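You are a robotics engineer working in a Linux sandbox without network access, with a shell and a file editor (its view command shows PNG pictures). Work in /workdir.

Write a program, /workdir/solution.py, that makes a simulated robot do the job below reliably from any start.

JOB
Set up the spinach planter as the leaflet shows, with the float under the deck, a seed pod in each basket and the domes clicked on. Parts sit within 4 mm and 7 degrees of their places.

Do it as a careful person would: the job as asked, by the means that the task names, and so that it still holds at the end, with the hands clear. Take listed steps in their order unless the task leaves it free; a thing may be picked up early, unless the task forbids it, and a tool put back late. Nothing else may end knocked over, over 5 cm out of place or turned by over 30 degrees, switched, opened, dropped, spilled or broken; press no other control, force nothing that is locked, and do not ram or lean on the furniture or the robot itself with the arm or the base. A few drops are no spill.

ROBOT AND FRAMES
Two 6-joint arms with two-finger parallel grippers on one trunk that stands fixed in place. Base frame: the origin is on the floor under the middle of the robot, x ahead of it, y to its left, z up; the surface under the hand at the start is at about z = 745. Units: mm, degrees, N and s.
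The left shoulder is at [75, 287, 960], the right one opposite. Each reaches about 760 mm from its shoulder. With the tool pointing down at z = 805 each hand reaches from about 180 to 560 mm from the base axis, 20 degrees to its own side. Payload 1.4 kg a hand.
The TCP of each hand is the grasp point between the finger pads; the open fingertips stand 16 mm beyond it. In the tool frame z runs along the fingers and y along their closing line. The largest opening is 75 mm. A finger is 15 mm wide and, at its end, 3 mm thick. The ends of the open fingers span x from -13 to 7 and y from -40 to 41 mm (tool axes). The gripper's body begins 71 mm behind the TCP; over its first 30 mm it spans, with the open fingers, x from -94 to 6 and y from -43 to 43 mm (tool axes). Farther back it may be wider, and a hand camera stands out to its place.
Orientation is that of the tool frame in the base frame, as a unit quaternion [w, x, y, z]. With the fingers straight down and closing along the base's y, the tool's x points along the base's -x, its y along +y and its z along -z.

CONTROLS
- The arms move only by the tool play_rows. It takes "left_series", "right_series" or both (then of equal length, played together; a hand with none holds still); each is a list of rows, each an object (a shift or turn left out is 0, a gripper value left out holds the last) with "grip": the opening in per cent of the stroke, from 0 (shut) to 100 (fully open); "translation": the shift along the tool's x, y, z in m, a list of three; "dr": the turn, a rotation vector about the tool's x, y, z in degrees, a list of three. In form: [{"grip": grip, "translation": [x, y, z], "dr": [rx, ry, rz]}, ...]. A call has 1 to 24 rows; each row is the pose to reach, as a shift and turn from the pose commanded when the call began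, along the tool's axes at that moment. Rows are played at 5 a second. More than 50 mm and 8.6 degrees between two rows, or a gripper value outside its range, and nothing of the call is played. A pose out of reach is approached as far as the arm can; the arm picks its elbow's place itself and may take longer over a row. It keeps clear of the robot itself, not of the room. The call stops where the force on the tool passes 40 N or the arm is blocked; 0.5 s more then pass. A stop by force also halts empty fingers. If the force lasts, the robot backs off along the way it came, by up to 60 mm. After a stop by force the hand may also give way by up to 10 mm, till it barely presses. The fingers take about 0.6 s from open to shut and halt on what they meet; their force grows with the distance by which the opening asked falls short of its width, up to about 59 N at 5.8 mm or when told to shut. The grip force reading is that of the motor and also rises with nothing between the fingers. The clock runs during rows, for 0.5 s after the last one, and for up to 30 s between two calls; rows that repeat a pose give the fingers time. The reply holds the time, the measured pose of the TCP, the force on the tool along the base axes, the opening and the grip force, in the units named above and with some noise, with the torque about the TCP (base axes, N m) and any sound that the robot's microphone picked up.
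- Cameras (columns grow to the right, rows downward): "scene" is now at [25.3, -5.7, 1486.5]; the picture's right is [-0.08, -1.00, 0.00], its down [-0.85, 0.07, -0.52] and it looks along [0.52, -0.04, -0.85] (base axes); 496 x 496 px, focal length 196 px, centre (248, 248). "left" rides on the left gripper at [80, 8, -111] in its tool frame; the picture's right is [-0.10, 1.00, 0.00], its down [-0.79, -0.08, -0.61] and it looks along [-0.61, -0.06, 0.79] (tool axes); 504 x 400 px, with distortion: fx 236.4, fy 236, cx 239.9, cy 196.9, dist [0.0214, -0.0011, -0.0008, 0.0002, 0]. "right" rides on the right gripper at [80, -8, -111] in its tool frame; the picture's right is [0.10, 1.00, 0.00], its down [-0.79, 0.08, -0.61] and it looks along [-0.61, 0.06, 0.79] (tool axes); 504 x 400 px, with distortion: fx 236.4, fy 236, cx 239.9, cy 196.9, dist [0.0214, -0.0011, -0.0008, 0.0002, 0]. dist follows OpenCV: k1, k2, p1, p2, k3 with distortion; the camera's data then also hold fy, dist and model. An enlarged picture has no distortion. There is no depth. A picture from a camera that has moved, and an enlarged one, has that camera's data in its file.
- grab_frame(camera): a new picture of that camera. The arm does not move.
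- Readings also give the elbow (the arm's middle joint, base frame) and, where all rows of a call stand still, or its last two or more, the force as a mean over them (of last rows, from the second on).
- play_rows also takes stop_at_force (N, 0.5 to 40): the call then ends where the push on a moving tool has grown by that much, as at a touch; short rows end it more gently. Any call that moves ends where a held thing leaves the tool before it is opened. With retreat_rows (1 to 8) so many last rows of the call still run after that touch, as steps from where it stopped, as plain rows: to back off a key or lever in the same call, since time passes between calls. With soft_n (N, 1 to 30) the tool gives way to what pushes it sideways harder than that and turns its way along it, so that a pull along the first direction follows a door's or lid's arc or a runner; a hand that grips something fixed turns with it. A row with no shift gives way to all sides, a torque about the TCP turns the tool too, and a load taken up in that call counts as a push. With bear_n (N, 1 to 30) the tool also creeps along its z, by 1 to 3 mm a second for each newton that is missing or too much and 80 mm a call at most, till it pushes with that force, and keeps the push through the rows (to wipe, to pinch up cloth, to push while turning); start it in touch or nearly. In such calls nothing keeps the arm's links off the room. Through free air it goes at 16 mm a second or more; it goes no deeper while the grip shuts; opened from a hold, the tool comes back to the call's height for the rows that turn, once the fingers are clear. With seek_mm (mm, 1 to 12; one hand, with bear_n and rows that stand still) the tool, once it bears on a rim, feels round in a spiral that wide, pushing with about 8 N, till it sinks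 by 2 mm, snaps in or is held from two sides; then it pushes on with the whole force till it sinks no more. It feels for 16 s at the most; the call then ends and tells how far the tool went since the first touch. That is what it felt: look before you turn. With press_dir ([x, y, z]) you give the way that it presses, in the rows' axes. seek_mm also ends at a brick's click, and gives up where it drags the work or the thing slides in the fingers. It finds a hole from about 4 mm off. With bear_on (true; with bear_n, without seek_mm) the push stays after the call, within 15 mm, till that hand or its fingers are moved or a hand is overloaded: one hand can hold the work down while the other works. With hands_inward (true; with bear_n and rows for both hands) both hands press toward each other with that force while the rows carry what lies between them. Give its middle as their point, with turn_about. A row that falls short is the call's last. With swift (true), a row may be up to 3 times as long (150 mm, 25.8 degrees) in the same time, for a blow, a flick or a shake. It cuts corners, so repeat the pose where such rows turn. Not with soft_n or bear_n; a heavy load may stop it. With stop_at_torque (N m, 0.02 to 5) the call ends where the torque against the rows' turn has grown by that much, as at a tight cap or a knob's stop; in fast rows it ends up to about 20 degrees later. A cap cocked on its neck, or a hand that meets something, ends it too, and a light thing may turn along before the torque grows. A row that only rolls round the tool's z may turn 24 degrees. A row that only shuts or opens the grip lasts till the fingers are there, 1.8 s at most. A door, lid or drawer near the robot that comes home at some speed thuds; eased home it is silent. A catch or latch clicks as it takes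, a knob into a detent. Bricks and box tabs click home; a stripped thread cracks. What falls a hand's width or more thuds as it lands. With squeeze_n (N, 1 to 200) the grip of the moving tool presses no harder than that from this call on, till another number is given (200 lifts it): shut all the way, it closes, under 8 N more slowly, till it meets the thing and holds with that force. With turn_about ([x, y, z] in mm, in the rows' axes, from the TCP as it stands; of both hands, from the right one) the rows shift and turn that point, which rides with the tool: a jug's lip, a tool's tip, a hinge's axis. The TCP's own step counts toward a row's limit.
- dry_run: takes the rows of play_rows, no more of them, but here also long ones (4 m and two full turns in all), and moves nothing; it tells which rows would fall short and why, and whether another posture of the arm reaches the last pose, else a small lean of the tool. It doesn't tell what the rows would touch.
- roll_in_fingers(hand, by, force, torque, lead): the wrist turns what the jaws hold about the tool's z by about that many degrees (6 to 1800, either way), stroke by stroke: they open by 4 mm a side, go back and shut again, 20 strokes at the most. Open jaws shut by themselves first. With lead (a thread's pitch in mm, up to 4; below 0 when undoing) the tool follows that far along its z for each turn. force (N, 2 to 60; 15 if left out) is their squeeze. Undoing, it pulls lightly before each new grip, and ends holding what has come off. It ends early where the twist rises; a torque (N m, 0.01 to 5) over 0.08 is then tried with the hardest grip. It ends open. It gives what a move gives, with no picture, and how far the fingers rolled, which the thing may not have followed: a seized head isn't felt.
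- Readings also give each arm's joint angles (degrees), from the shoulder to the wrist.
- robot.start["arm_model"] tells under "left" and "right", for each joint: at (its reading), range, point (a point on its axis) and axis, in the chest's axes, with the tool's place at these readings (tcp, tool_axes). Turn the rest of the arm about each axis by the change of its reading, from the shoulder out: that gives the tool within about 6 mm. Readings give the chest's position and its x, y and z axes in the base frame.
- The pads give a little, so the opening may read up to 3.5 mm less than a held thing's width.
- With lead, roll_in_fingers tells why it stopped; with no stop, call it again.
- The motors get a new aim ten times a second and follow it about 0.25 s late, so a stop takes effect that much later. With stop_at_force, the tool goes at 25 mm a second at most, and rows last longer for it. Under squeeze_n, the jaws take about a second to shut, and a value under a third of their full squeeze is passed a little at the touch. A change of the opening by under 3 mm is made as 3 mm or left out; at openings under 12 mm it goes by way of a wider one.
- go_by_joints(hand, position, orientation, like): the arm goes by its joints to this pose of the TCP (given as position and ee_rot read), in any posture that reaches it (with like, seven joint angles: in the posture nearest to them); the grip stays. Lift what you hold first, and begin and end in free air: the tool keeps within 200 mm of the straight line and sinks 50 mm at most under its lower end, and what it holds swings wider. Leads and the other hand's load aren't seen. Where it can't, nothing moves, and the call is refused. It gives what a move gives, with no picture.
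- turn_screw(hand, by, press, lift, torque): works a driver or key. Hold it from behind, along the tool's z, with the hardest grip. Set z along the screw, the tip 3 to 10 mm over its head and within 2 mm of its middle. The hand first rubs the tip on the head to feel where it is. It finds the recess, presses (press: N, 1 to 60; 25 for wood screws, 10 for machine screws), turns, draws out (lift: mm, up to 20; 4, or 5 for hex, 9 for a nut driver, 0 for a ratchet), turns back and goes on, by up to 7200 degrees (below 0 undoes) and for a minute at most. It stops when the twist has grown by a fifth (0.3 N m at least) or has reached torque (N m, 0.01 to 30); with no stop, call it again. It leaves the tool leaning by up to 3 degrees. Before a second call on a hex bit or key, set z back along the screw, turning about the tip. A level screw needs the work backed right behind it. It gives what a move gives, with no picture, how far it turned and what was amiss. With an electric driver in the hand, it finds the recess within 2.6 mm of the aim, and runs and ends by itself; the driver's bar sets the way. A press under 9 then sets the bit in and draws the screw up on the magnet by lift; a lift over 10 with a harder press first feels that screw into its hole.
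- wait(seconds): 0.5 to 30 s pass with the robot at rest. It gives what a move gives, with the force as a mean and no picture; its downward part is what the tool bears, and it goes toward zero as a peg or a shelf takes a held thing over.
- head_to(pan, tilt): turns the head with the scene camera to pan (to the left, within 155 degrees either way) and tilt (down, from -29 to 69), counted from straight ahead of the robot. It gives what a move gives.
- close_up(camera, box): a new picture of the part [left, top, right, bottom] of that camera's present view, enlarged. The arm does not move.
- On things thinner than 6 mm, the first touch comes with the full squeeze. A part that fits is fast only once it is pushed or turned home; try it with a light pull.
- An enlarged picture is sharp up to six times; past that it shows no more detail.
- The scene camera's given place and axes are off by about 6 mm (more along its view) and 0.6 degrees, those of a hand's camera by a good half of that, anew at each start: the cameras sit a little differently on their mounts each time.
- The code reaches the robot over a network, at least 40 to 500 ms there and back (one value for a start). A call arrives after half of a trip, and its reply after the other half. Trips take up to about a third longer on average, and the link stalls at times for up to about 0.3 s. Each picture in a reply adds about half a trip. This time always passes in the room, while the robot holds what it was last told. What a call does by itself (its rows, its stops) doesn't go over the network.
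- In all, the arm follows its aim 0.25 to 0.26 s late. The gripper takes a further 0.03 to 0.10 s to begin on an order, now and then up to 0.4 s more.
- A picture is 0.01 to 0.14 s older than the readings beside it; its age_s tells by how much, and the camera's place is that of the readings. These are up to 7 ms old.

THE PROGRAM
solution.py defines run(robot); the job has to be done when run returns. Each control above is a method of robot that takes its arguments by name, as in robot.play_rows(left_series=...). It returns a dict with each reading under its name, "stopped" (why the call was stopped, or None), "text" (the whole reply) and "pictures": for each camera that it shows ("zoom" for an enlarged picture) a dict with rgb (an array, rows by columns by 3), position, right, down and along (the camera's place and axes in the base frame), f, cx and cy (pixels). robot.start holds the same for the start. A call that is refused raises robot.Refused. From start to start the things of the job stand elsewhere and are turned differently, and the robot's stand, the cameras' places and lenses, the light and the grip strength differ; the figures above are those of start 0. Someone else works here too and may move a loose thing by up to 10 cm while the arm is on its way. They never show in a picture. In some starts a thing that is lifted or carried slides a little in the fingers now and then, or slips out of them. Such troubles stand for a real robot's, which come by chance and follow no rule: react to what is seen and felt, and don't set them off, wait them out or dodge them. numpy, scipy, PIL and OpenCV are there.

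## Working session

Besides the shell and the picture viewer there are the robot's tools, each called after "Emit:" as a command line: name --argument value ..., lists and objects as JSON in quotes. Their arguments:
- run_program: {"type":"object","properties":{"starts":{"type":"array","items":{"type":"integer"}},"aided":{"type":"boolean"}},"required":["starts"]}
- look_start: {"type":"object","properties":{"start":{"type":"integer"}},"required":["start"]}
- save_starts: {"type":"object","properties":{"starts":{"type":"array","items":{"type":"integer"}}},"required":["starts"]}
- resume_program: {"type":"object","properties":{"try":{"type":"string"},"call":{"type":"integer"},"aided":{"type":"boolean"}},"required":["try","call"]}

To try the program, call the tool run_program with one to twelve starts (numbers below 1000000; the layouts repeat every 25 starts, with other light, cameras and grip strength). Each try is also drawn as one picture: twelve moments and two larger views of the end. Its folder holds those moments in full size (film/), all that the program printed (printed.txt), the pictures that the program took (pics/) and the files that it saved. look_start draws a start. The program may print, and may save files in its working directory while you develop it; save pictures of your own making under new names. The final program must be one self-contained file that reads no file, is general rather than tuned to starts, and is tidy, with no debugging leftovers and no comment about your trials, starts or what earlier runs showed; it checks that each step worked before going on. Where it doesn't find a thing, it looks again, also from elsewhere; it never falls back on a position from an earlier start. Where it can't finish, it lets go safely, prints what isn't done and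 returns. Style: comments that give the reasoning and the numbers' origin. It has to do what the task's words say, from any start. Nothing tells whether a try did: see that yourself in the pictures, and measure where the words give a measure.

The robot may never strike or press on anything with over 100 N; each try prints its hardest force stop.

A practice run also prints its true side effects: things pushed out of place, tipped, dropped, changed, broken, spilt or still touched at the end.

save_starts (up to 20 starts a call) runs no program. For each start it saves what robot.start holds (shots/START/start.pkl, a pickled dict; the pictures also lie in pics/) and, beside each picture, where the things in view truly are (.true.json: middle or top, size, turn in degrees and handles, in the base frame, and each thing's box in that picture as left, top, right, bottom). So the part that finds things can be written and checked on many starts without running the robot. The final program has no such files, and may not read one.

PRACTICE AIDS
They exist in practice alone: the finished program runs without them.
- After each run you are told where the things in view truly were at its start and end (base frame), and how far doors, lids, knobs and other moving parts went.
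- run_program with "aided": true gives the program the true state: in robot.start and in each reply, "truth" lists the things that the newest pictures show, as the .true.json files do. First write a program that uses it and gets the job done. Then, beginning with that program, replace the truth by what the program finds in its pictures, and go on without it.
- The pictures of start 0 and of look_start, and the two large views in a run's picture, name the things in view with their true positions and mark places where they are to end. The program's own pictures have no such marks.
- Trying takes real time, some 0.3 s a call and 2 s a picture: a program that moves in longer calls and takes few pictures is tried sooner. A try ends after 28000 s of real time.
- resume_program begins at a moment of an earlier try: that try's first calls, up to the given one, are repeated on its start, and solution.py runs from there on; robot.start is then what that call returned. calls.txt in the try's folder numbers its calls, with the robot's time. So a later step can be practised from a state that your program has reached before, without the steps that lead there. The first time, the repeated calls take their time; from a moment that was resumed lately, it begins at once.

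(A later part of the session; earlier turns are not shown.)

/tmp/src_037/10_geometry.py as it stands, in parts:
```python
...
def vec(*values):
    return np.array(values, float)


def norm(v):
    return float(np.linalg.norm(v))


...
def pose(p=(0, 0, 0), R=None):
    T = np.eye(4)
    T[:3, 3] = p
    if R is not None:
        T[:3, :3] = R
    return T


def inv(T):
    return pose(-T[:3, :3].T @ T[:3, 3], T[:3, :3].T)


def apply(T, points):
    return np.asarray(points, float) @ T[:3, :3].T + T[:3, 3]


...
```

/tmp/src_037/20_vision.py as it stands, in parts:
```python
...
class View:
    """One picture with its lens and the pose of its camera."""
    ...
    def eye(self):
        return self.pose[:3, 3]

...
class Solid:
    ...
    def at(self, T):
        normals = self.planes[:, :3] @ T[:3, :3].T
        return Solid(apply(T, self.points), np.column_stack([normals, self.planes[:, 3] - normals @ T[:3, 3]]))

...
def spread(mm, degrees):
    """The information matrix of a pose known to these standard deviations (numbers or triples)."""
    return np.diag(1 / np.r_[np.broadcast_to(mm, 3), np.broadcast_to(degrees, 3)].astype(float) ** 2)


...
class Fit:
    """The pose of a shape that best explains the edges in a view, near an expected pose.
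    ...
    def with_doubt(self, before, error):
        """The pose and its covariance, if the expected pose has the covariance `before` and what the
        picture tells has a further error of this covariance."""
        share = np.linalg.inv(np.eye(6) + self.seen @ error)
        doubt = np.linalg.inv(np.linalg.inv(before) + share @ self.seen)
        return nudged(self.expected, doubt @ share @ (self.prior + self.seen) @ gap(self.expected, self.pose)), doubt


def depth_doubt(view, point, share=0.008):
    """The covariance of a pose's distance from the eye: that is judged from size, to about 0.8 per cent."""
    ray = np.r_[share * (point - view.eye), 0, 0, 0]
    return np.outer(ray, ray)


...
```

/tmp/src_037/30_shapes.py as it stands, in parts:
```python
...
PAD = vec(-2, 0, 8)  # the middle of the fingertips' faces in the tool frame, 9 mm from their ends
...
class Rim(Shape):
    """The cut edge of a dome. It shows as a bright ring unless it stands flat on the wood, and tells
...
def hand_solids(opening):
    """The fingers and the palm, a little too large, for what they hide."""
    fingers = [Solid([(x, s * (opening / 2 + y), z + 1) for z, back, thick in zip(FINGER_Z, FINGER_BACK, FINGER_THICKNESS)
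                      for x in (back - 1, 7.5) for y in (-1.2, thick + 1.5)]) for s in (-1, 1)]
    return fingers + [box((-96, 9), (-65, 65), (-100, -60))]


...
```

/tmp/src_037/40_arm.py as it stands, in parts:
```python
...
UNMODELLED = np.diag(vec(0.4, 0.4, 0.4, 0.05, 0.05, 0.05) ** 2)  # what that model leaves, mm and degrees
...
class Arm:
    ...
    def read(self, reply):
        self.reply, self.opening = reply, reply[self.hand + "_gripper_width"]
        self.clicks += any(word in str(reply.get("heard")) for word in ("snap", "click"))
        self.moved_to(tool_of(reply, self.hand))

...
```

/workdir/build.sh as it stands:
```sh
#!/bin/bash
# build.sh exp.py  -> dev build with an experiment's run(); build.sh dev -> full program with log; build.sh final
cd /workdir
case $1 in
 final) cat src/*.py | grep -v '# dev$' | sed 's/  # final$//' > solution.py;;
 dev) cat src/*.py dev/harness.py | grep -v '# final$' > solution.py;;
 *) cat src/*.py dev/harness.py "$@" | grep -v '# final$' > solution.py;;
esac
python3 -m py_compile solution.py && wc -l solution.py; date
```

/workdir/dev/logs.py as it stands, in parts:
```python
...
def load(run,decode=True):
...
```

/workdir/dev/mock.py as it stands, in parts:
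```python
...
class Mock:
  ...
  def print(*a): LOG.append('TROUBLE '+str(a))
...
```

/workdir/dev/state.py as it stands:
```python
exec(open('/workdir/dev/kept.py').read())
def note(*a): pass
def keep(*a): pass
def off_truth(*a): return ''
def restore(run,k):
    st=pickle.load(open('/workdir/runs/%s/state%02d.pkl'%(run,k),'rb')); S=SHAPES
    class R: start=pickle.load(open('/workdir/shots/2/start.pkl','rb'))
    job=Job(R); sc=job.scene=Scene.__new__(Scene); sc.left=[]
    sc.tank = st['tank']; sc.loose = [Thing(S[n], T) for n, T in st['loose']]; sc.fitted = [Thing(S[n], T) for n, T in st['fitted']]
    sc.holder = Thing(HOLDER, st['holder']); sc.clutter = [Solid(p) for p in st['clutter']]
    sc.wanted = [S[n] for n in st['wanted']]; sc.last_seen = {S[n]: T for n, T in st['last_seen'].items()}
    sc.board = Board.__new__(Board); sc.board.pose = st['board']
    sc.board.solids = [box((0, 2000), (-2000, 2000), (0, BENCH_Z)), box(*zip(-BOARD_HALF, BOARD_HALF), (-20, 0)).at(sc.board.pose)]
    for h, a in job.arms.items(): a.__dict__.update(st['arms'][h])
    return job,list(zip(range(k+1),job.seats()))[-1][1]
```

View /tmp/a.png

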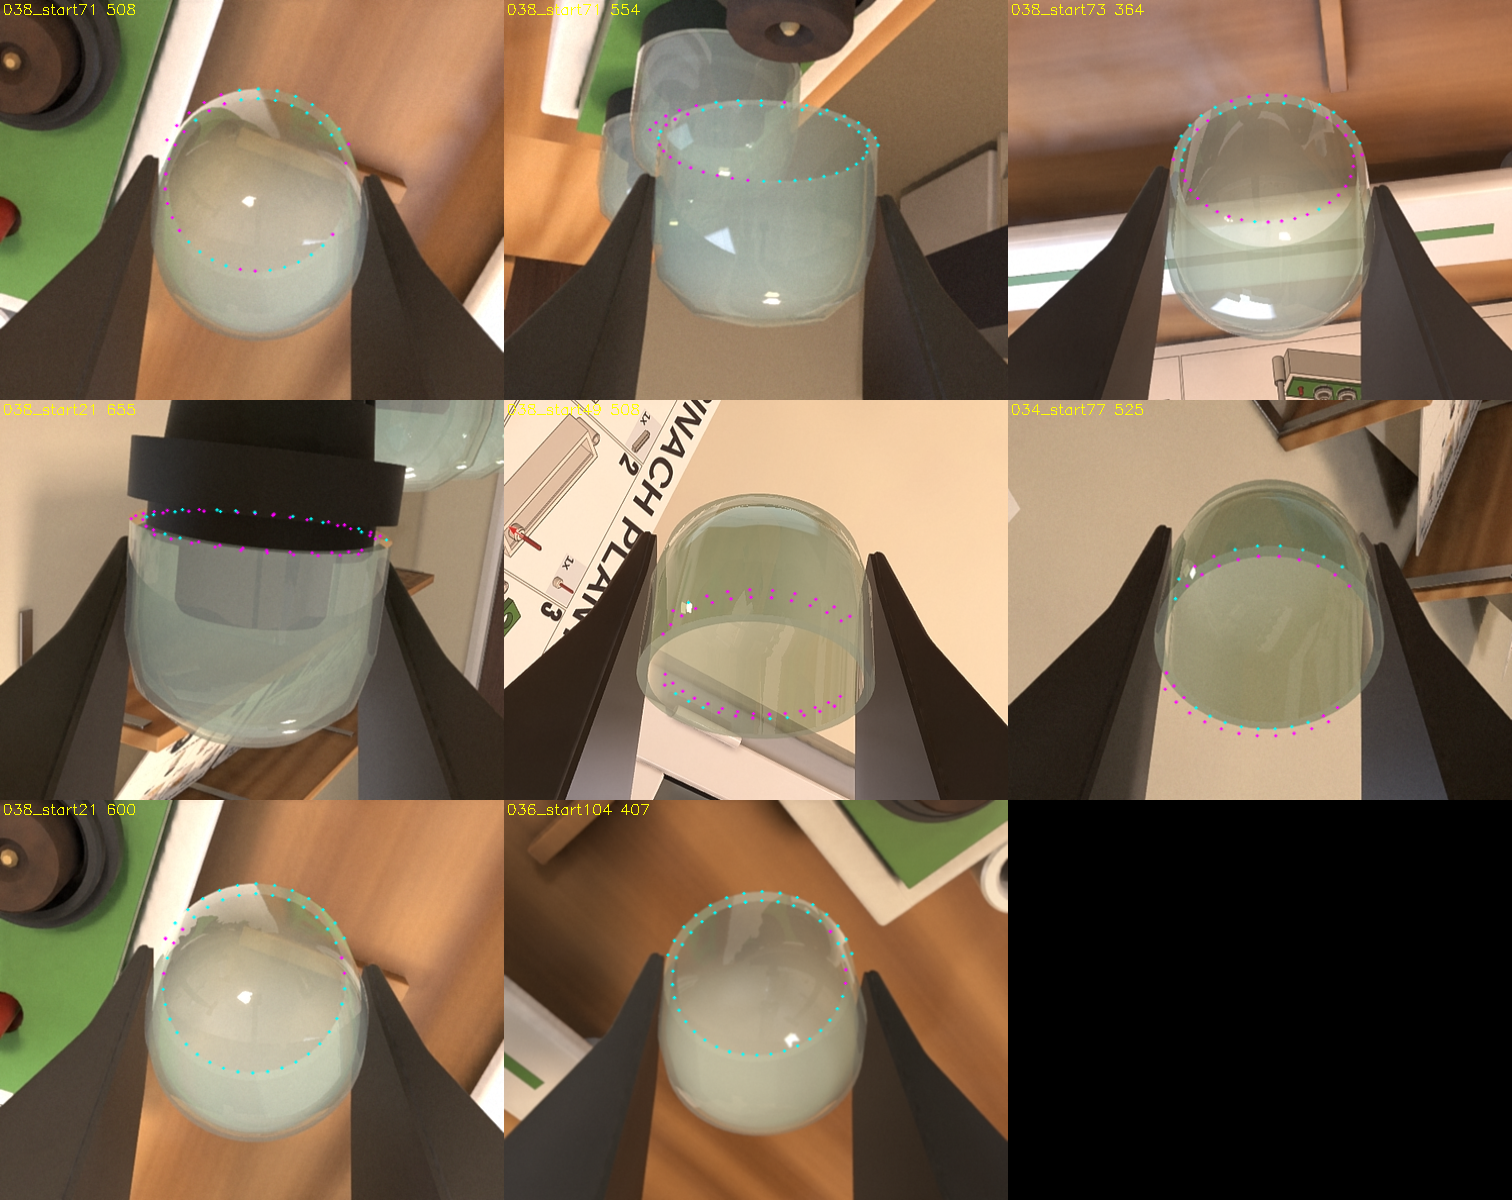

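```bash
cd /workdir; cat > /tmp/h3.py <<'E'
exec(open('/workdir/dev/state.py').read())
from multiprocessing import Pool
D=pickle.load(open('/tmp/domes_held.pkl','rb'))
class A: pass
def one(d):
    v=View(d['pic']); v.pose=d['pose']; v.fingers=[s.at(d['tool']) for s in hand_solids(d['opening'])]
    tool=d['tool']; model=Rim(d['held'][1,:2]); error=0.3
    expected, axes, pad = tool @ d['held'], np.kron(np.eye(2), tool[:3, :3]), tool @ pose(PAD)
    still = axes @ d['doubt'] @ axes.T + np.linalg.inv(spread(error, error / 5))
    depth = depth_doubt(v, expected[:3, 3])+ np.linalg.inv(spread(0.8, 1.3))
    still = still + axes @ np.diag(vec(2.5, 0, 2.5, 0, 0, 0) ** 2) @ axes.T
    fit = Fit(v, model, expected, np.linalg.inv(still + depth), reaches=(5, 3, 2, 2))
    true=apply(d['T'],(0,0,16.75))-d['e']
    out=[fit.support,fit.weakest,fit.samples,fit.surprise]
    out+=list(apply(expected,(0,0,16.75))-true)
    for share in (0.008,0.02,0.04,0.1):
        T,_=fit.with_doubt(still,UNMODELLED+depth_doubt(v,expected[:3,3],share)+np.linalg.inv(spread(0.8, 1.3)))
        out+=list(apply(T,(0,0,16.75))-true)
    return out
D=[d for d in D if not np.isnan(d['e']).any() and norm(d['e0'])<20 and d['t']<30]
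with Pool(2) as p: R=np.array(p.map(one,D))
print(len(R))
for lo,hi in ((0,.15),(.15,.3),(.3,.45),(.45,.6),(.6,.75),(.75,1.1)):
    m=(R[:,1]>=lo)&(R[:,1]<hi)
    h=[np.hypot(R[m,k],R[m,k+1]) for k in range(4,19,3)]
    print(lo,hi,m.sum(),'support %.2f'%R[m,0].mean(),' | '.join('%.2f max %.1f'%(np.sqrt((x**2).mean()),x.max()) for x in h))
for d,r in zip(D,R):
    if r[1]<0.35: print(d['run'],d['n'],r[:4].round(2),r[4:7].round(1),r[7:10].round(1),r[13:16].round(1),'used',d['e'].round(1))
E
time python3 /tmp/h3.py
```

```text
214
0 0.15 7 support 0.42 2.43 max 4.9 | 2.07 max 4.4 | 2.15 max 4.7 | 2.32 max 4.9 | 2.45 max 5.0
0.15 0.3 10 support 0.72 2.12 max 5.2 | 2.98 max 5.4 | 2.38 max 5.0 | 2.16 max 5.0 | 2.19 max 4.9
0.3 0.45 23 support 0.79 2.09 max 3.9 | 1.52 max 2.8 | 1.60 max 2.8 | 1.73 max 2.9 | 1.82 max 3.3
0.45 0.6 55 support 0.84 2.12 max 4.2 | 1.50 max 3.1 | 1.49 max 3.1 | 1.53 max 3.5 | 1.56 max 3.6
0.6 0.75 64 support 0.90 1.71 max 4.2 | 1.32 max 3.6 | 1.34 max 3.7 | 1.42 max 3.8 | 1.48 max 3.9
0.75 1.1 55 support 0.95 1.88 max 4.0 | 1.28 max 2.5 | 1.30 max 2.4 | 1.36 max 2.8 | 1.41 max 3.1
033_start39 552 [ 0.42  0.08 50.    1.75] [-0.2 -0.3 -0.2] [-0.6  0.4  1.1] [-0.3  0.2  0.2] used [-0.1  0.9  1.3]
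033_start58 406 [ 0.8   0.35 50.    1.69] [ 0.1 -0.1 -1.7] [ 0.5  0.1 -0.4] [ 0.7  0.7 -1.1] used [ 1.3 -0.1 -0.2]
033_start60 635 [ 0.18  0.14 51.    1.66] [-3.9  3.  -3.9] [-3.7  2.3 -5.3] [-4.   2.8 -4.4] used [-2.8  1.9  0.6]
034_start64 383 [ 0.77  0.29 52.    2.84] [ 0.7  0.8 -0.4] [0.4 0.  0.4] [0.4 0.6 0.1] used [ 0.3 -0.2  0.6]
034_start64 543 [ 0.7   0.31 50.    1.8 ] [-0.8 -0.5 -1.4] [-0.8 -0.2 -0.1] [-0.7 -0.5 -0.9] used [-0.3 -0.2  0.3]
034_start67 430 [ 0.8   0.31 50.    1.41] [-2.8  0.9  0.2] [-2.5  1.   0.5] [-2.5  1.2  0.1] used [-1.7  1.3  0.6]
034_start77 569 [ 0.26  0.06 53.    3.7 ] [-0.5 -1.2  5.7] [-1.3  1.2  6.3] [-0.9 -0.3  5.4] used [-0.8  0.5 -0.4]
034_start81 415 [ 0.67  0.24 52.    1.98] [-1.3  0.8 -1.8] [-1.3 -0.5 -2. ] [-1.   0.6 -2.3] used [-0.5 -1.  -2. ]
035_start78 363 [ 0.79  0.29 52.    3.55] [-1.1  0.1 -2.9] [-1.2 -0.5 -1.7] [-1.   0.3 -2.1] used [-0.5 -0.8 -1.6]
035_start82 543 [ 0.71  0.19 52.    0.6 ] [-0.9  1.  -1.6] [-1.   0.4 -0.2] [-1.   1.1 -0.9] used [-1.2  0.2  0.1]
036_start101 474 [ 0.81  0.33 52.    0.88] [ 0.2  1.4 -1. ] [-0.3  0.3  0.5] [ 0.2  1.3 -0.5] used [-0.5 -0.1  0.9]
036_start102 554 [ 0.29  0.15 52.    1.21] [-1.   2.1  5.3] [-0.1  0.6  4.2] [-0.7  1.7  4.9] used [-0.3  1.2 -0.2]
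036_start107 506 [ 0.86  0.34 49.    0.45] [ 0.3  0.9 -1.5] [-0.   0.4  0.1] [-0.2  0.1 -0.2] used [0.  0.3 0.3]
036_start108 437 [ 0.78  0.27 50.    0.77] [ 3.   4.3 -1.4] [3.4 3.8 0.3] [ 3.6  3.4 -0.5] used [3.6 3.8 0.8]
036_start93 379 [ 0.65  0.29 52.    6.21] [ 0.9  1.5 -5.3] [ 3.2  3.8 -6.4] [ 1.9  2.4 -4.7] used [-0.1 -0.  -0.1]
038_start21 655 [ 0.45  0.09 62.    1.43] [-0.7  2.5 -0.6] [-1.6  0.9  0.8] [-1.1  1.8  0.9] used [-2.1  0.5  0.9]
038_start21 682 [ 0.65  0.26 66.   12.07] [-0.6  2.4  2.3] [-0.3 -1.6 -0.2] [-0.4  1.7  0.8] used [-0.6 -2.6 -0.8]
038_start21 760 [ 0.78  0.27 51.    0.44] [-0.1 -0.2 -0.5] [-0.3 -0.2  0.3] [-0.2  0.  -0. ] used [-0.6 -0.2  0.5]
038_start47 482 [ 0.81  0.32 48.    1.45] [ 1.7  0.6 -1.6] [ 1.4  0.5 -0.1] [ 1.6 -0.1 -1. ] used [0.7 0.4 0.3]
038_start48 356 [ 0.59  0.12 51.    2.75] [-0.4 -1.1  4.2] [ 0.4 -1.3  1.5] [ 0.8 -1.8  2.3] used [ 0.9 -0.6  1. ]
038_start48 405 [ 0.79  0.2  48.    1.68] [ 0.7 -1.   0.4] [ 1. -1. -0.] [ 1.  -1.1  0.1] used [ 1.8 -1.1 -0.1]
038_start71 554 [ 0.63  0.16 52.    7.16] [ 0.8 -0.  -1.1] [ 2.1 -4.9  1.4] [ 1.  -1.1 -0.2] used [ 2.3 -6.4  2.1]
038_start71 680 [ 0.55  0.33 51.    3.72] [-1.2  1.  -0.5] [-0.6  0.1 -2.5] [-1.   0.7 -0.7] used [ 0.2  0.1 -3.3]
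038_start73 364 [ 0.73  0.07 51.    3.54] [-1.1 -1.1 -2.7] [-1.  -0.7  0.2] [-0.1 -0.9 -0.9] used [ 3.7 -0.3 -6.3]
real	0m1.993s
user	0m2.961s
sys	0m0.342s
```

```bash
cd /workdir; ls; wc -l src/*; diff -r src /tmp/src_037 && echo same; ./build.sh final; cmp solution.py /tmp/final_037.py && echo final_is_037
```

```text
__pycache__
build.sh
dev
pics
resume.sh
runs
shots
solution.py
src
src_old
start0
   160 src/10_geometry.py
   315 src/20_vision.py
   317 src/30_shapes.py
   333 src/40_arm.py
   344 src/50_scene.py
   244 src/55_stock.py
   194 src/60_plan.py
   665 src/70_job.py
  2572 total
same
2520 solution.py
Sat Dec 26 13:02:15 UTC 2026
final_is_037
```

```bash
cd /workdir; cat src/70_job.py
```

```text
# ---------------------------------------------------------------------------
# The job
# ---------------------------------------------------------------------------
ATTEMPTS = 24
# After a part has caught on a rim it is aimed anew, then off to each side in turn, in shares of its play.
DITHER = np.array([(0, 0, 0), (0, 0, 0), (1, 0, 0), (-1, 0, 0), (0, 1, 0), (0, -1, 0)])


class Job:
    def __init__(self, robot):
        self.arms = {hand: Arm(robot, hand) for hand in HANDS}
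        self.robot, self.scene = robot, None
        self.origin = None  # the pose from which the last part was taken
        self.letdowns = []  # the spots at which picking or setting down has failed
        self.tried = []     # the grasps that were used for the present seat

    # -- getting about ------------------------------------------------------
    def travel(self, arm, goal, opening=None, margin=22, park_other=True):
        """Take an arm to these joint angles by a clear route, the other arm out of the way."""
        other = self.arms[OTHER[arm.hand]]
        if park_other:
            self.park(other)
        if not arm.aim_known:
            arm.take_aim()
        way = route(arm, goal, max(opening or 0, arm.opening), self.scene.room(more=other.solids() + other.burden()), margin)
        note("route", arm.hand, len(way), [forward(arm.hand, q)[:3, 3].round() for q in way[1:]]) if arm.held else 0  # dev
        arm.follow(arm.paced(way, 30 if arm.held else 40), opening)

    def park(self, arm):
        arm.local = np.eye(4)
        if not arm.parked:
            self.travel(arm, arm.berth, margin=35, park_other=False)

    def check(self, seat=None):
        for arm in self.arms.values():
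            self.park(arm)
        return self.scene.check(seat)

    # -- getting to know the scene and the arms -----------------------------
    def prepare(self):
        for arm in self.arms.values():
            arm.follow(arm.paced([arm.q, arm.berth], 40))
        self.scene = Scene(self.robot)
        for arm in self.arms.values():
            for _ in range(3):
                if self.calibrate(arm):
                    break
            else:
                raise Trouble(f"the {arm.hand} hand's camera does not show the tank")

    def calibrate(self, arm):
        """Look at the tank from the postures that tell most about the arm's errors, and fit those."""
        scene, tank = self.scene, self.scene.tank
        decks = [thing for thing in scene.loose if thing.shape is DECK]
        target = Group([(TANK, np.eye(4))] + [(DECK, inv(tank) @ deck.pose) for deck in decks])
        middle, room, postures = apply(tank, (40, 0, 50)), scene.room(), []
        arm.forget()
        for roll, side, lean, distance in product((-100, -50, 0, 50, 100), (-30, 0, 30), (-40, -20, 0, 20), (260, 340)):
            R = turn(Z * heading(middle - BASE[arm.hand])) @ turn(vec(side, lean, 0)) @ tool_axes(roll)
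            q = inverse(arm.hand, pose(middle - R @ (arm.mount[:3, 3] + distance * unit(vec(-0.25, 0, 1))), R))
            if arm.slack(q) > 8 and room.gaps(arm.balls(q, 75)).min() > 45:
                postures.append((q, arm.sensitivity(q, arm.camera(q), tank)[0] / vec(0.6, 0.6, 0.6, 0.15, 0.15, 0.15)[:, None]))
        for _ in range(min(11, len(postures))):
            gains = [np.linalg.slogdet(np.eye(6) + J @ arm.covariance @ J.T)[1] - 0.004 * abs(q - arm.q).max() for q, J in postures]
            self.travel(arm, postures.pop(int(np.argmax(gains)))[0], 75, margin=45)
            view, starts = arm.look(), [tank]
            if len(arm.sightings) < 3:
                rolled = [pose(view.eye, turn(view.pose[:3, 2] * roll)) @ shifted(tank, -view.eye) for roll in range(-8, 9, 2)]
                starts = [T for T, _ in sorted((slide(view, target, T, 40, 2) for T in rolled), key=lambda s: -s[1])[:3]]
            prior = np.linalg.inv(4 * arm.doubt(view.angles, tank))
            fit = max((Fit(view, target, tank, prior, T, (8, 6, 4, 2.5, 2, 2)) for T in starts), key=lambda f: f.count)
            note("calib", arm.hand, fit.count, round(fit.support, 2), round(fit.weakest, 2), gap(tank, fit.pose))  # dev
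            if fit.support > 0.7:
                arm.learn(view, fit, tank)
            if len(arm.sightings) == 7:
                break
        # All this is void if someone has moved the tank or the deck meanwhile.
        self.check()
        scene.survey()
        moves = [gap(tank, scene.tank)] + [gap(deck.pose, scene.last_seen[DECK]) for deck in decks]
        note(arm.errors, moves)  # dev
        return len(arm.sightings) >= 5 and all(norm(move[:3]) < 1.5 for move in moves)

    # -- looking ------------------------------------------------------------
    def find_again(self, arm, thing):
        """The part as the hand camera shows it now; its neighbours are listed anew as well."""
        scene, shape, found = self.scene, thing.shape, []
        long = shape in (DECK, BAR, POST)
        view = arm.look(None if long else thing.middle + corners((-60, -60, 0), (60, 60, 1)), 0)
        if not long or shape is POST and thing.pose[2, 2] < 0.5:
            found = scene.search(view, thing)
        same = [t for t, quality in found if t.shape is shape and quality > 0.55 + norm(t.middle - thing.middle) / 400]
        same.sort(key=lambda t: norm(t.middle - thing.middle))
        if not same:  # what is long, or has no wood behind it, is found by its edges alone
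            view.blockers = scene.before(thing)
            prior = spread((1.5, 1.5, 1), (0.6, 0.6, 1)) if scene.in_holder(thing) else spread((8, 8, 1.5), (0.5, 1, 2) if long else 2)
            start = thing.pose if long else slide(view, shape, thing.pose, 12 * view.scale(thing.middle))[0]
            fit = Fit(view, shape, thing.pose, prior, start, (8, 6, 4, 2.5, 2))
            note("edges", shape.name, round(fit.support, 2), round(fit.weakest, 2), fit.count, gap(thing.pose, fit.pose), off_truth(shape, fit.pose))  # dev
            same = by_its_cap(view, thing) or [Thing(shape, fit.pose)] * (fit.weakest > 0.35 if long else fit.support > 0.7)
        if same and shape is DOME:
            same[0] = Thing(DOME, by_its_rim(view, same[0].pose))
        keep("again", view, shape, same[0].pose if same else thing.pose, arm)  # dev
        note("again", [(round(q, 2), off_truth(t.shape, t.pose)) for t, q in found])  # dev
        if not same:
            raise Trouble(f"the {shape.name} is not where it was seen")
        scene.loose.remove(thing)
        for neighbour in [t for t, quality in found if quality > 0.8] + same[:1]:
            scene.merge(neighbour)
        return same[0]

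    def still_there(self, arm, thing):
        """A last look from close by, as someone may have moved the part."""
        view = arm.look(thing.points if thing.shape not in (DECK, BAR, POST) else None)
        view.blockers = self.scene.before(thing)
        fit = Fit(view, thing.shape, thing.pose, spread(1.5, 1.5 if thing.shape is not POST else 0.5), reaches=(8, 5, 3, 2))
        keep("close", view, thing.shape, fit.pose, arm)  # dev
        note("close", round(fit.support, 2), round(fit.weakest, 2), fit.count, round(fit.surprise, 1), gap(thing.pose, fit.pose), off_truth(thing.shape, fit.pose))  # dev
        if fit.support < 0.45 and not by_its_cap(view, thing):
            raise Trouble(f"the {thing.shape.name} is no longer under the hand")

    def see_held(self, arm, view, close):
        """Refit the held part's pose in the fingers, from `close` by or from the head.

        Mostly the part is where it was gripped, and the picture adds little. It is taken to have
        slid or swung between the pads only if its edges fit clearly better so.
        """
        shape, tool, error = arm.held.shape, arm.tool, 0.3 if close else 0.7  # mm to which the view knows the tool
        model = Rim(arm.held.pose[1, :2]) if shape is DOME else shape
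        expected, axes, pad = tool @ arm.held.pose, np.kron(np.eye(2), tool[:3, :3]), tool @ pose(PAD)
        still = axes @ arm.held_doubt @ axes.T + np.linalg.inv(spread(error, error / 5))
        depth = depth_doubt(view, expected[:3, 3])
        if shape is DOME:  # its pinched rim is neither quite round nor flat, and its smooth wall creeps on the pads
            depth = depth + np.linalg.inv(spread(0.8, 1.3))
            still = still + axes @ np.diag(vec(2.5, 0, 2.5, 0, 0, 0) ** 2) @ axes.T
        fit = best = Fit(view, model, expected, np.linalg.inv(still + depth), reaches=(5, 3, 2, 2))
        keep("held", view, shape, fit.pose, arm) if fit.samples < (12 if shape is POST else 20) else 0  # dev
        if fit.samples < (12 if shape is POST else 20):
            note("held unseen", fit.samples, off_truth(shape, expected))  # dev
            return
        starts, reach = [(expected, (14, 10, 6, 4, 2.5, 2))], 1
        if fit.weakest < 0.5:
            coarse, reach = view.coarse(pad[:3, 3], 1.0), 2
            swung = [pad @ pose(R=turn(Y * degrees)) @ inv(pad) @ expected for degrees in range(-40, 41, 4)]
            tried = sorted((slide(coarse, shape, T, 14 * coarse.scale(pad[:3, 3])) for T in swung), key=lambda s: -s[1])
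            starts += [(T, (6, 4, 2.5, 2)) for T, _ in tried[:3]] + [(T, starts[0][1]) for T in swung[::2] if shape is DOME]
        slid = still + reach ** 2 * np.linalg.inv(spread_about(pad, expected, (5, 1, 5), (3, 8, 3)))
        other = max((Fit(view, model, expected, np.linalg.inv(slid + depth), *start) for start in starts),
                    key=lambda f: (f.support + f.weakest) * min(f.samples / fit.samples + 0.3, 1) - f.surprise / 100)
        note("held", round(fit.support, 2), round(fit.weakest, 2), fit.count, round(fit.surprise, 1), gap(expected, fit.pose), "slid", round(other.support, 2), round(other.weakest, 2), gap(expected, other.pose), off_truth(shape, fit.pose))  # dev
        better = other.support + other.weakest > fit.support + fit.weakest + 0.3 or fit.surprise > other.surprise + 12
        # A post mirrors the wood, so that even its true pose fits only fairly.
        doubtful = fit.support < 0.4 if shape is POST else close or fit.support < 0.6 or fit.weakest < 0.25
        if better and doubtful and other.support > 0.75 and other.count > fit.samples / 2:
            best = other
            note("TAKEN as slid", off_truth(shape, best.pose))  # dev
        keep("held", view, shape, best.pose, arm)  # dev
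        if best.support > 0.5:
            T, doubt = best.with_doubt(still if best is fit else slid, UNMODELLED + depth)
            arm.held, arm.held_doubt = Thing(shape, inv(tool) @ T), axes.T @ doubt @ axes
        elif shape not in (DECK, BAR, POST) and fit.samples >= 30 and (shape is DOME or max(fit.support, other.support) < 0.35):
            raise BadGrip(f"the {shape.name} is not seen where the fingers should have it")
        if shape is DOME and angle(arm.held.pose[:3, 2], tool[:3, :3].T @ expected[:3, 2]) > 6:
            raise BadGrip("the dome has tipped in the fingers")

    def backdrop(self, shape):
        """The solids against which a held part's edges are not trusted."""
        return [] if shape in (DECK, BAR, DOME) else self.scene.solids()

    def glance_at_held(self, arm):
        """By the hand's own camera, which cannot make out what is right before it, as a post's top is."""
        points = arm.held.points
        view = arm.look(apply(arm.tool, np.vstack([points[points[:, 2] > -60], PAD])))
        view.fingers += self.backdrop(arm.held.shape)
        self.see_held(arm, view, True)

    def take_bearings(self, arm):
        """The calibration leaves up to 3 mm. The hand camera's sight of the planter removes that, for this posture."""
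        tank = self.scene.tank
        if arm.camera(arm.angles)[2, 3] < tank[2, 3] + TANK_HEIGHT + 30:  # from so low the rim does not show
            return
        view = arm.look()
        view.blockers, doubt = arm.burden(), 4 * arm.doubt(view.angles, tank)
        fit = Fit(view, self.scene.planter(), tank, np.linalg.inv(doubt), reaches=(8, 6, 4, 2.5, 2))
        keep("bearings", view, TANK, fit.pose, arm)  # dev
        before = arm.tool @ pose(PAD)  # dev
        if fit.support > 0.65 and fit.count > 40:
            arm.local = tank @ inv(fit.with_doubt(doubt, depth_doubt(view, apply(arm.tool, PAD), 0.004))[0]) @ arm.local
        note("bearings", round(fit.support, 2), round(fit.weakest, 2), fit.count, gap(before, arm.tool @ pose(PAD)), arm.held and off_truth(arm.held.shape, arm.tool @ arm.held.pose))  # dev
        if fit.support < 0.3 and fit.samples > 60:
            raise Trouble("the tank is not under the hand")

    def oversee(self, arm):
        """By the scene camera: how far the tank has been moved, and where a long part is beside it."""
        scene = self.scene
        view = scene.tank_view(np.vstack([solid.points for solid in arm.burden()] + [arm.tool[:3, 3]]))
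        view.blockers = arm.solids() + arm.burden()
        moved = scene.find_tank(view) if len(Trace(view, scene.planter(), scene.tank).points) > 50 else 0.0
        if arm.held and arm.held.shape in (DECK, BAR):
            view.blockers, view.fingers = scene.assembly(TANK.walls), arm.solids()
            self.see_held(arm, view, False)
        elif arm.held:  # dev
            view.blockers, view.fingers = scene.assembly(), arm.solids()  # dev
            keep("over", view, arm.held.shape, arm.tool @ arm.held.pose, arm)  # dev
        return moved

    # -- picking ------------------------------------------------------------
    def plan(self, seat, things, gently=True):
        """The best (arm, thing, grasp, stance) for bringing one of these things to a seat.

        If there is none, the fingers may push the small parts beside it out of their way, and come
        20 mm into the upright wall that stands for the leaflet, which truly leans back.
        """
        scene, best, limit = self.scene, None, np.inf
        grasps = [g._replace(cost=g.cost + 2 * sum(alike(g.pose, T) for T in self.tried)) for g in grasps_of(seat.shape)]
        small = [] if gently else [thing for thing in scene.loose if thing.shape in (BASKET, POD, DOME)]
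        places = {hand: placing(arm, seat, scene.tank, grasps, scene.room()) for hand, arm in self.arms.items()}
        picks = [(arm, thing, picking(arm, thing, grasps, scene.room(small + [thing], clutter_back=0 if gently else 20)))
                 for arm in self.arms.values() for thing in things]
        for arm, thing, pick in picks:
            limit, i = best_grasp(pick, places[arm.hand], limit)
            if i is not None:
                best = arm, thing, grasps[i], pick.best(i)
        # A part that lies the wrong way up for both hands is passed from one to the other. Which height
        # the first hand takes decides whether the second has room, so each height is tried.
        own, heights = np.array([g.cost for g in grasps]) / 2 + 8, np.round([apply(g.pose, PAD)[2] / 8 for g in grasps])
        for arm, thing, pick in picks if isinstance(seat.shape, Lathe) and limit > 14 else ():
< truncated lines 230-396 >
... lower(self, arm, seat, T):
        # A dome that stops on its basket's rim, 7 mm short, slips on once it is let go or pressed.
        # So does a post that binds 30 mm or more deep in its socket; pulling it out would drag the tank.
        allowed = max(4.5 + 6.5 * (seat.shape is DOME or seat.play > 5), (seat.rim or 0) - 30 - (T - seat.pose)[2, 3])
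        if self.catches(arm, T, allowed) or self.miss(arm, T)[0] > seat.play + 4:
            aside, short = self.miss(arm, T)
            raise Caught(f"the {seat.shape.name} ended {short:.0f} mm above and {aside:.0f} mm beside its place")

    def wiggle(self, arm, tool):
        """Two small circles, bearing on a rim with 2 or 3 N: a part drops in from 3 mm off."""
        steps = np.arange(19)
        radii = 4 * np.minimum(1, np.minimum(steps + 1, steps[::-1]) / 3)
        arm.follow([arm.solve(shifted(tool, turn(Z * 40 * k) @ X * r)) for k, r in zip(steps, radii)])
        note("wiggled", gap(tool, arm.tool), arm.held and off_truth(arm.held.shape, arm.tool @ arm.held.pose))  # dev

    def line_up(self, arm, seat, gate):
        long = seat.shape in (DECK, BAR)
        tolerance = vec(seat.play / 2, seat.play / 2, 2, 0.6 if long else 1, 1, 0.3 if long else 5)
        for _ in range(3):
            arm.settle(self.tool_for(arm, gate), arm.held.pose[:3, 3], tolerance)
            moved = self.oversee(arm)
            note("lined", np.round(self.miss(arm, gate), 1), round(moved, 1))  # dev
            if moved > 8:
                raise Trouble("the tank has been moved")
            if not 0.7 * seat.play < self.miss(arm, gate)[0] < 8:
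                break
        if self.miss(arm, gate)[0] > seat.play + 2 or self.miss(arm, gate)[1] > 5:
            raise Trouble(f"the {seat.shape.name} does not come into line")

    def place(self, arm, seat, aside):
        if not self.orient(arm, seat) and isinstance(seat.shape, Lathe):
            arm = self.hand_over(arm, seat)
        if self.orient(arm, seat):
            self.travel(arm, self.lookout(arm, seat))
            self.glance_at_held(arm)
            self.oversee(arm)
        way = self.orient(arm, seat)
        if not way:
            raise BadGrip(f"the {seat.shape.name} sits askew in the fingers")
        note("place", "q", arm.q.round(), way)  # dev
        self.insert(arm, seat._replace(pose=shifted(seat.pose, aside), gates=[shifted(T, aside) for T in seat.gates]), *way)

    def insert(self, arm, seat, drop, opening):
        """Bring the held part down through its gates, and let go `drop` mm above its seat."""
        gates = seat.gates
        self.travel(arm, arm.solve(self.tool_for(arm, shifted(gates[0], HOVER * Z))), margin=8)
        arm.glide(self.tool_for(arm, gates[0]), speed=8)
        if seat.play < 5:
            if seat.shape not in (DECK, BAR) and abs(seat.pose[0, 3]) < 50:  # these hide the tank from the hand camera
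                self.take_bearings(arm)
            self.line_up(arm, seat, gates[0])
        for above, gate in zip(gates, gates[1:]):
            self.lower(arm, seat, shifted(above, (gate - above)[2, 3] * Z))
            self.line_up(arm, seat, gate)
        if seat.rim:
            past = shifted(seat.pose, max(seat.rim - 6, drop) * Z)
            if self.catches(arm, past, 3):
                self.wiggle(arm, self.tool_for(arm, past))
            if seat.rim - 14 > drop:  # a post that gets so deep is in its socket, and the hand follows where that leads
                self.lower(arm, seat._replace(play=6), shifted(seat.pose, (seat.rim - 14) * Z))
                aside = (inv(self.scene.tank) @ arm.tool @ arm.held.pose - seat.pose)[:3, 3] * (1, 1, 0)
                seat = seat._replace(pose=shifted(seat.pose, aside * (norm(aside) > 3)))
        self.lower(arm, seat, shifted(seat.pose, drop * Z))
        self.let_go(arm, opening)

    def let_go(self, arm, opening):
        """The fingers first open just a little, so that a part that was under strain stays between them."""
        self.scene.last_seen[arm.held.shape], self.scene.left, arm.held = arm.tool @ arm.held.pose, arm.burden(), None
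        arm.grip(min(arm.opening + 5, opening), opening)
        arm.back_off(STANDOFF)

    def click_home(self, seat, allowed):
        """Press a dome down with shut fingertips till it clicks, which takes about 15 N.

        Returns False, without pressing, if its top stands more than `allowed` mm high: it is askew then.
        """
        def askew():
            arm.glide(shifted(tool, -4 * Z), speed=5)
            note("touch", arm.hand, arm.q.round(), gap(tool @ pose(TIP), arm.tool @ pose(TIP)), in_tank(DOME, scene.tank @ seat.pose))  # dev
            return (apply(arm.tool, TIP) - apply(tool, TIP))[2] > allowed

        scene, top = self.scene, seat.shape.height * Z
        # At a lean of 10 degrees the push runs through the wrist's axis. The lower corner of the tips touches.
        tips = [grasp_at(top, tool_axes(0, lean), 0, abs(lean - 10) / 15, TIP) for lean in range(5, 41, 5)]
        room = scene.room()
        choices = [(tip.cost + stances.best(i).cost, arm, stances.best(i).tool) for arm in self.arms.values()
                   for stances in [Stances(arm, DOME, scene.tank @ seat.pose, tips, room, 20, [(3, 0, 0)])]
                   for i, tip in enumerate(tips)]
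        _, arm, tool = min(choices, key=lambda choice: choice[0])
        if tool is None:
            raise Trouble("no way to press the dome")
        tool = inv(scene.tank) @ shifted(tool, -3 * Z)
        self.travel(arm, arm.solve(scene.tank @ shifted(tool, 25 * Z)), 0)
        if self.oversee(arm) > 8:
            raise Trouble("the tank has been moved")
        self.take_bearings(arm)
        tool, clicks = scene.tank @ tool, arm.clicks
        arm.glide(shifted(tool, 6 * Z), speed=8)
        arm.settle(shifted(tool, 6 * Z), TIP, vec(1.5, 1.5, 2, 3, 3, 5))
        if askew():
            self.wiggle(arm, shifted(tool, -2 * Z))
            if askew():
                arm.glide(shifted(tool, 25 * Z))
                return False
        q = arm.solve(shifted(tool, -2 * Z))
        for forces in ((4, 8, 12, 15), (18,), (21,), (24,), (27,)):
            arm.follow([q] * len(forces), push=forces)
            note("push", forces[-1], gap(tool @ pose(TIP), arm.tool @ pose(TIP)), arm.reply[arm.hand + "_force"], off_truth(seat.shape, scene.tank @ seat.pose))  # dev
            if arm.clicks > clicks:
                break
        arm.follow([q] * 3, push=np.array([2, 1, 0]) * forces[-1] / 3, rest=0)
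        arm.glide(shifted(tool, 25 * Z))
        return True

    def lift_off(self, seat):
        """Take a dome that sits askew off its basket and set it down. The pod keeps it near its seat."""
        scene = self.scene
        arm, _, grasp, stance = self.plan(seat, [Thing(DOME, scene.tank @ shifted(seat.pose, 3 * Z))])
        self.travel(arm, arm.solve(backed(stance.tool, STANDOFF)), stance.opening)
        if self.oversee(arm) > 3:
            raise Trouble("the tank has been moved")
        self.take(arm, DOME, grasp, stance.tool, 8)
        arm.glide(shifted(stance.tool, 35 * Z), speed=6)
        self.put_down(arm)

    # -- when things go wrong -----------------------------------------------
    def draw_back(self):
        """Free the hands: empty ones back along the fingers, one that holds a part upwards."""
        for arm in sorted(self.arms.values(), key=lambda arm: bool(arm.held)):
            arm.aim_known = False  # a stop of one arm may reset the other's commanded pose too
            if not arm.parked:
                if not arm.held and arm.opening > 3 and arm.reply[arm.hand + "_gripper_force"] > 4:
                    arm.grip(arm.opening + 14)
                up = rise_of(Thing(arm.held.shape, arm.tool @ arm.held.pose), self.scene.room()) if arm.held else 0
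                if up and arm.slack(arm.roughly(shifted(arm.tool, up * Z))) > 1:
                    arm.glide(shifted(arm.tool, up * Z), speed=8)
                else:
                    arm.back_off(50)

    def put_down(self, arm):
        """Set the held part down: a long one back where it came from if that is free, others
        on a free spot of the board that is well within reach, upright if they can be."""
        scene, shape = self.scene, arm.held.shape
        arm.local, home = np.eye(4), [self.origin] * (shape in (DECK, BAR, POST))
        axes = [self.origin[:3, :3]] if shape in (DECK, BAR) else [
            turn(Z * yaw) @ turn(Y * tilt) for tilt in POSTURES[shape][::-1 if shape is POST else 1]
            for yaw in range(0, 360, 45 if tilt % 180 else 360)]
        near = self.origin[:3, 3] if home else BASE[arm.hand] + 330 * X
        spots = sorted(apply(scene.board.pose, [(x, y, 0) for x in range(-120, 131, 50) for y in range(-330, 331, 55)]),
                       key=lambda spot: norm(spot - near))
        poses = [pose(spot - R @ shape.middle * (1, 1, 0) - (shape.balls[:, :3] @ R[2] - shape.balls[:, 3]).min() * Z, R)
                 for R in axes for spot in spots]
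        room = scene.room()
        for T in home + poses:
            in_holder = T is self.origin and scene.in_holder(Thing(shape, T))
            free = in_holder or room.gaps(balls_at(T, shape.balls))[2:].min() > (2 if T is self.origin else 25)
            if free and self.letdowns_at(T[:3, 3]) < 2:
                at = inv(scene.tank) @ T
                spot = (Seat(shape, at, [shifted(at, 45 * Z)], 1.7, (2, 5), 40) if in_holder else
                        Seat(shape, at, [shifted(at, 15 * Z)], 8, (2, 5, 8)))
                way = self.orient(arm, spot)
                if way:
                    self.letdowns.append(T[:3, 3])
                    self.insert(arm, spot, *way)
                    return self.letdowns.pop()
        raise Trouble(f"no free spot for the {shape.name}")

    # -- the leaflet's steps ------------------------------------------------
    def seats(self):
        """The seats in the leaflet's order. Each is worked out from how the parts before it have come to sit."""
        def seat(shape, T, heights, play, drops, rim=None):
            return Seat(shape, T, [shifted(T, height * Z) for height in heights], play, drops, rim)

        def fitted(shape):
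            return [thing.pose for thing in self.scene.fitted if thing.shape is shape]

        yield seat(FLOAT, pose((0, FLOAT_Y, FLOOR_Z)), (70, 16), 2.5, (2, 4, 7), 13)
        # The deck goes over the float's rod first, wherever that stands, and then into the tank's rim.
        rod = apply(fitted(FLOAT)[0], FLOAT.height * Z) - FLOAT_Y * Y
        yield Seat(DECK, pose(LEDGE_Z * Z), [pose(rod + 4 * Z), pose((0, 0, TANK_HEIGHT + 4))], 1.4, (0, 3), 8)
        # Each arm fills the row from its far end, so that it need not reach over what is there.
        holes = [level(fitted(DECK)[0] @ pose(y * Y), 0) for y in HOLES_Y]
        for T in holes[::-1]:
            yield seat(BASKET, shifted(T, BASKET_Z * Z), (44,), 4, (3, 5, 7, 9))
        for T in holes[::-1]:
            yield seat(POD, shifted(T, POD_Z * Z), (55,), 4, (4, 7, 10, 13, 17, 22))
        for T in holes:
            yield seat(DOME, shifted(T, DOME_Z * Z), (22, 10), 2.2, (-2,))
        for y in (SOCKET_Y, -SOCKET_Y):
            yield seat(POST, pose((0, y, POST_Z)), (55,), 1.7, (2, 5), 50)
        left, right = (apply(T, POST.height * Z) for T in fitted(POST))
        T = pose((left + right) / 2 * (1, 1, 0) + BAR_Z * Z, turn(Z * (heading(left - right) - 90)))
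        yield seat(BAR, T, (29,), 1.5, (2, 5))

    def carrier(self):
        return next((arm for arm in self.arms.values() if arm.held), None)

    def clicks(self):
        return sum(arm.clicks for arm in self.arms.values())

    def aim(self, seat, caught):
        """How far beside its seat a part is aimed: a dome at its basket, and any part by turns."""
        under = [thing.pose - seat.pose for thing in self.scene.fitted if thing.shape is BASKET and seat.shape is DOME]
        rounds, step = divmod(caught, len(DITHER))
        return seat.play * DITHER[step] * (1, 2.5)[rounds % 2] + min([D[:3, 3] * (1, 1, 0) for D in under], key=norm, default=0)

    def fill(self, seat):
        """Bring a part into its seat and see that it is there, taking what happens as it comes."""
        caught, failures, presses, lifts, clicks, upset, self.tried = 0, 0, 0, 0, self.clicks(), None, []
        for _ in range(ATTEMPTS):
            try:
                if upset:
                    self.draw_back()
                    if self.carrier() and not isinstance(upset, Caught):
                        self.check()
                upset = None
                if not self.carrier():
                    thing, failures = self.check(seat), 0
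                    if thing and (seat.shape is not DOME or self.clicks() > clicks):
                        return self.scene.accept(thing)
                    if thing and presses < 2 and self.click_home(seat, 3.2 + 0.6 * lifts):
                        presses += 1
                    elif thing:
                        lifts, presses = lifts + 1, 0
                        self.lift_off(seat)
                    if thing:
                        continue
                    self.scene.survey()
                    self.pick(seat)
                    clicks, presses = self.clicks(), 0
                if failures < (6 if seat.shape is POST else 4):
                    self.place(self.carrier(), seat, self.aim(seat, caught))
                else:  # a new grip may go better
                    self.put_down(self.carrier())
            except (Trouble, ValueError) as trouble:
                print(f"{trouble}; trying again")
                dev_trace(trouble)  # dev
                caught, upset = caught + isinstance(trouble, Caught), trouble
                failures += 6 if isinstance(trouble, BadGrip) else 1
        raise Trouble(f"a {seat.shape.name} is still not in its place")

    def give_up(self):
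        """Leave nothing in the fingers and the hands clear, as far as that can be done."""
        for _ in range(8):
            try:
                self.draw_back()
                while self.carrier():
                    self.put_down(self.carrier())
                for arm in self.arms.values():
                    self.park(arm)
                return
            except (Trouble, ValueError) as trouble:
                print(trouble)


def run(robot):
    job = Job(robot)
    try:
        dev_start(job) or job.prepare()  # dev
        job.prepare()  # final
        for seat in job.seats():
            if dev_skip(job, seat):  # dev
                continue  # dev
            job.fill(seat)
        print("The planter is set up.")
    except (Trouble, ValueError) as trouble:
        print(f"Giving up: {trouble}.")
        print("Not done:", ", ".join(shape.name for shape in job.scene.wanted) if job.scene else "everything")
        if job.scene:
            job.give_up()
```

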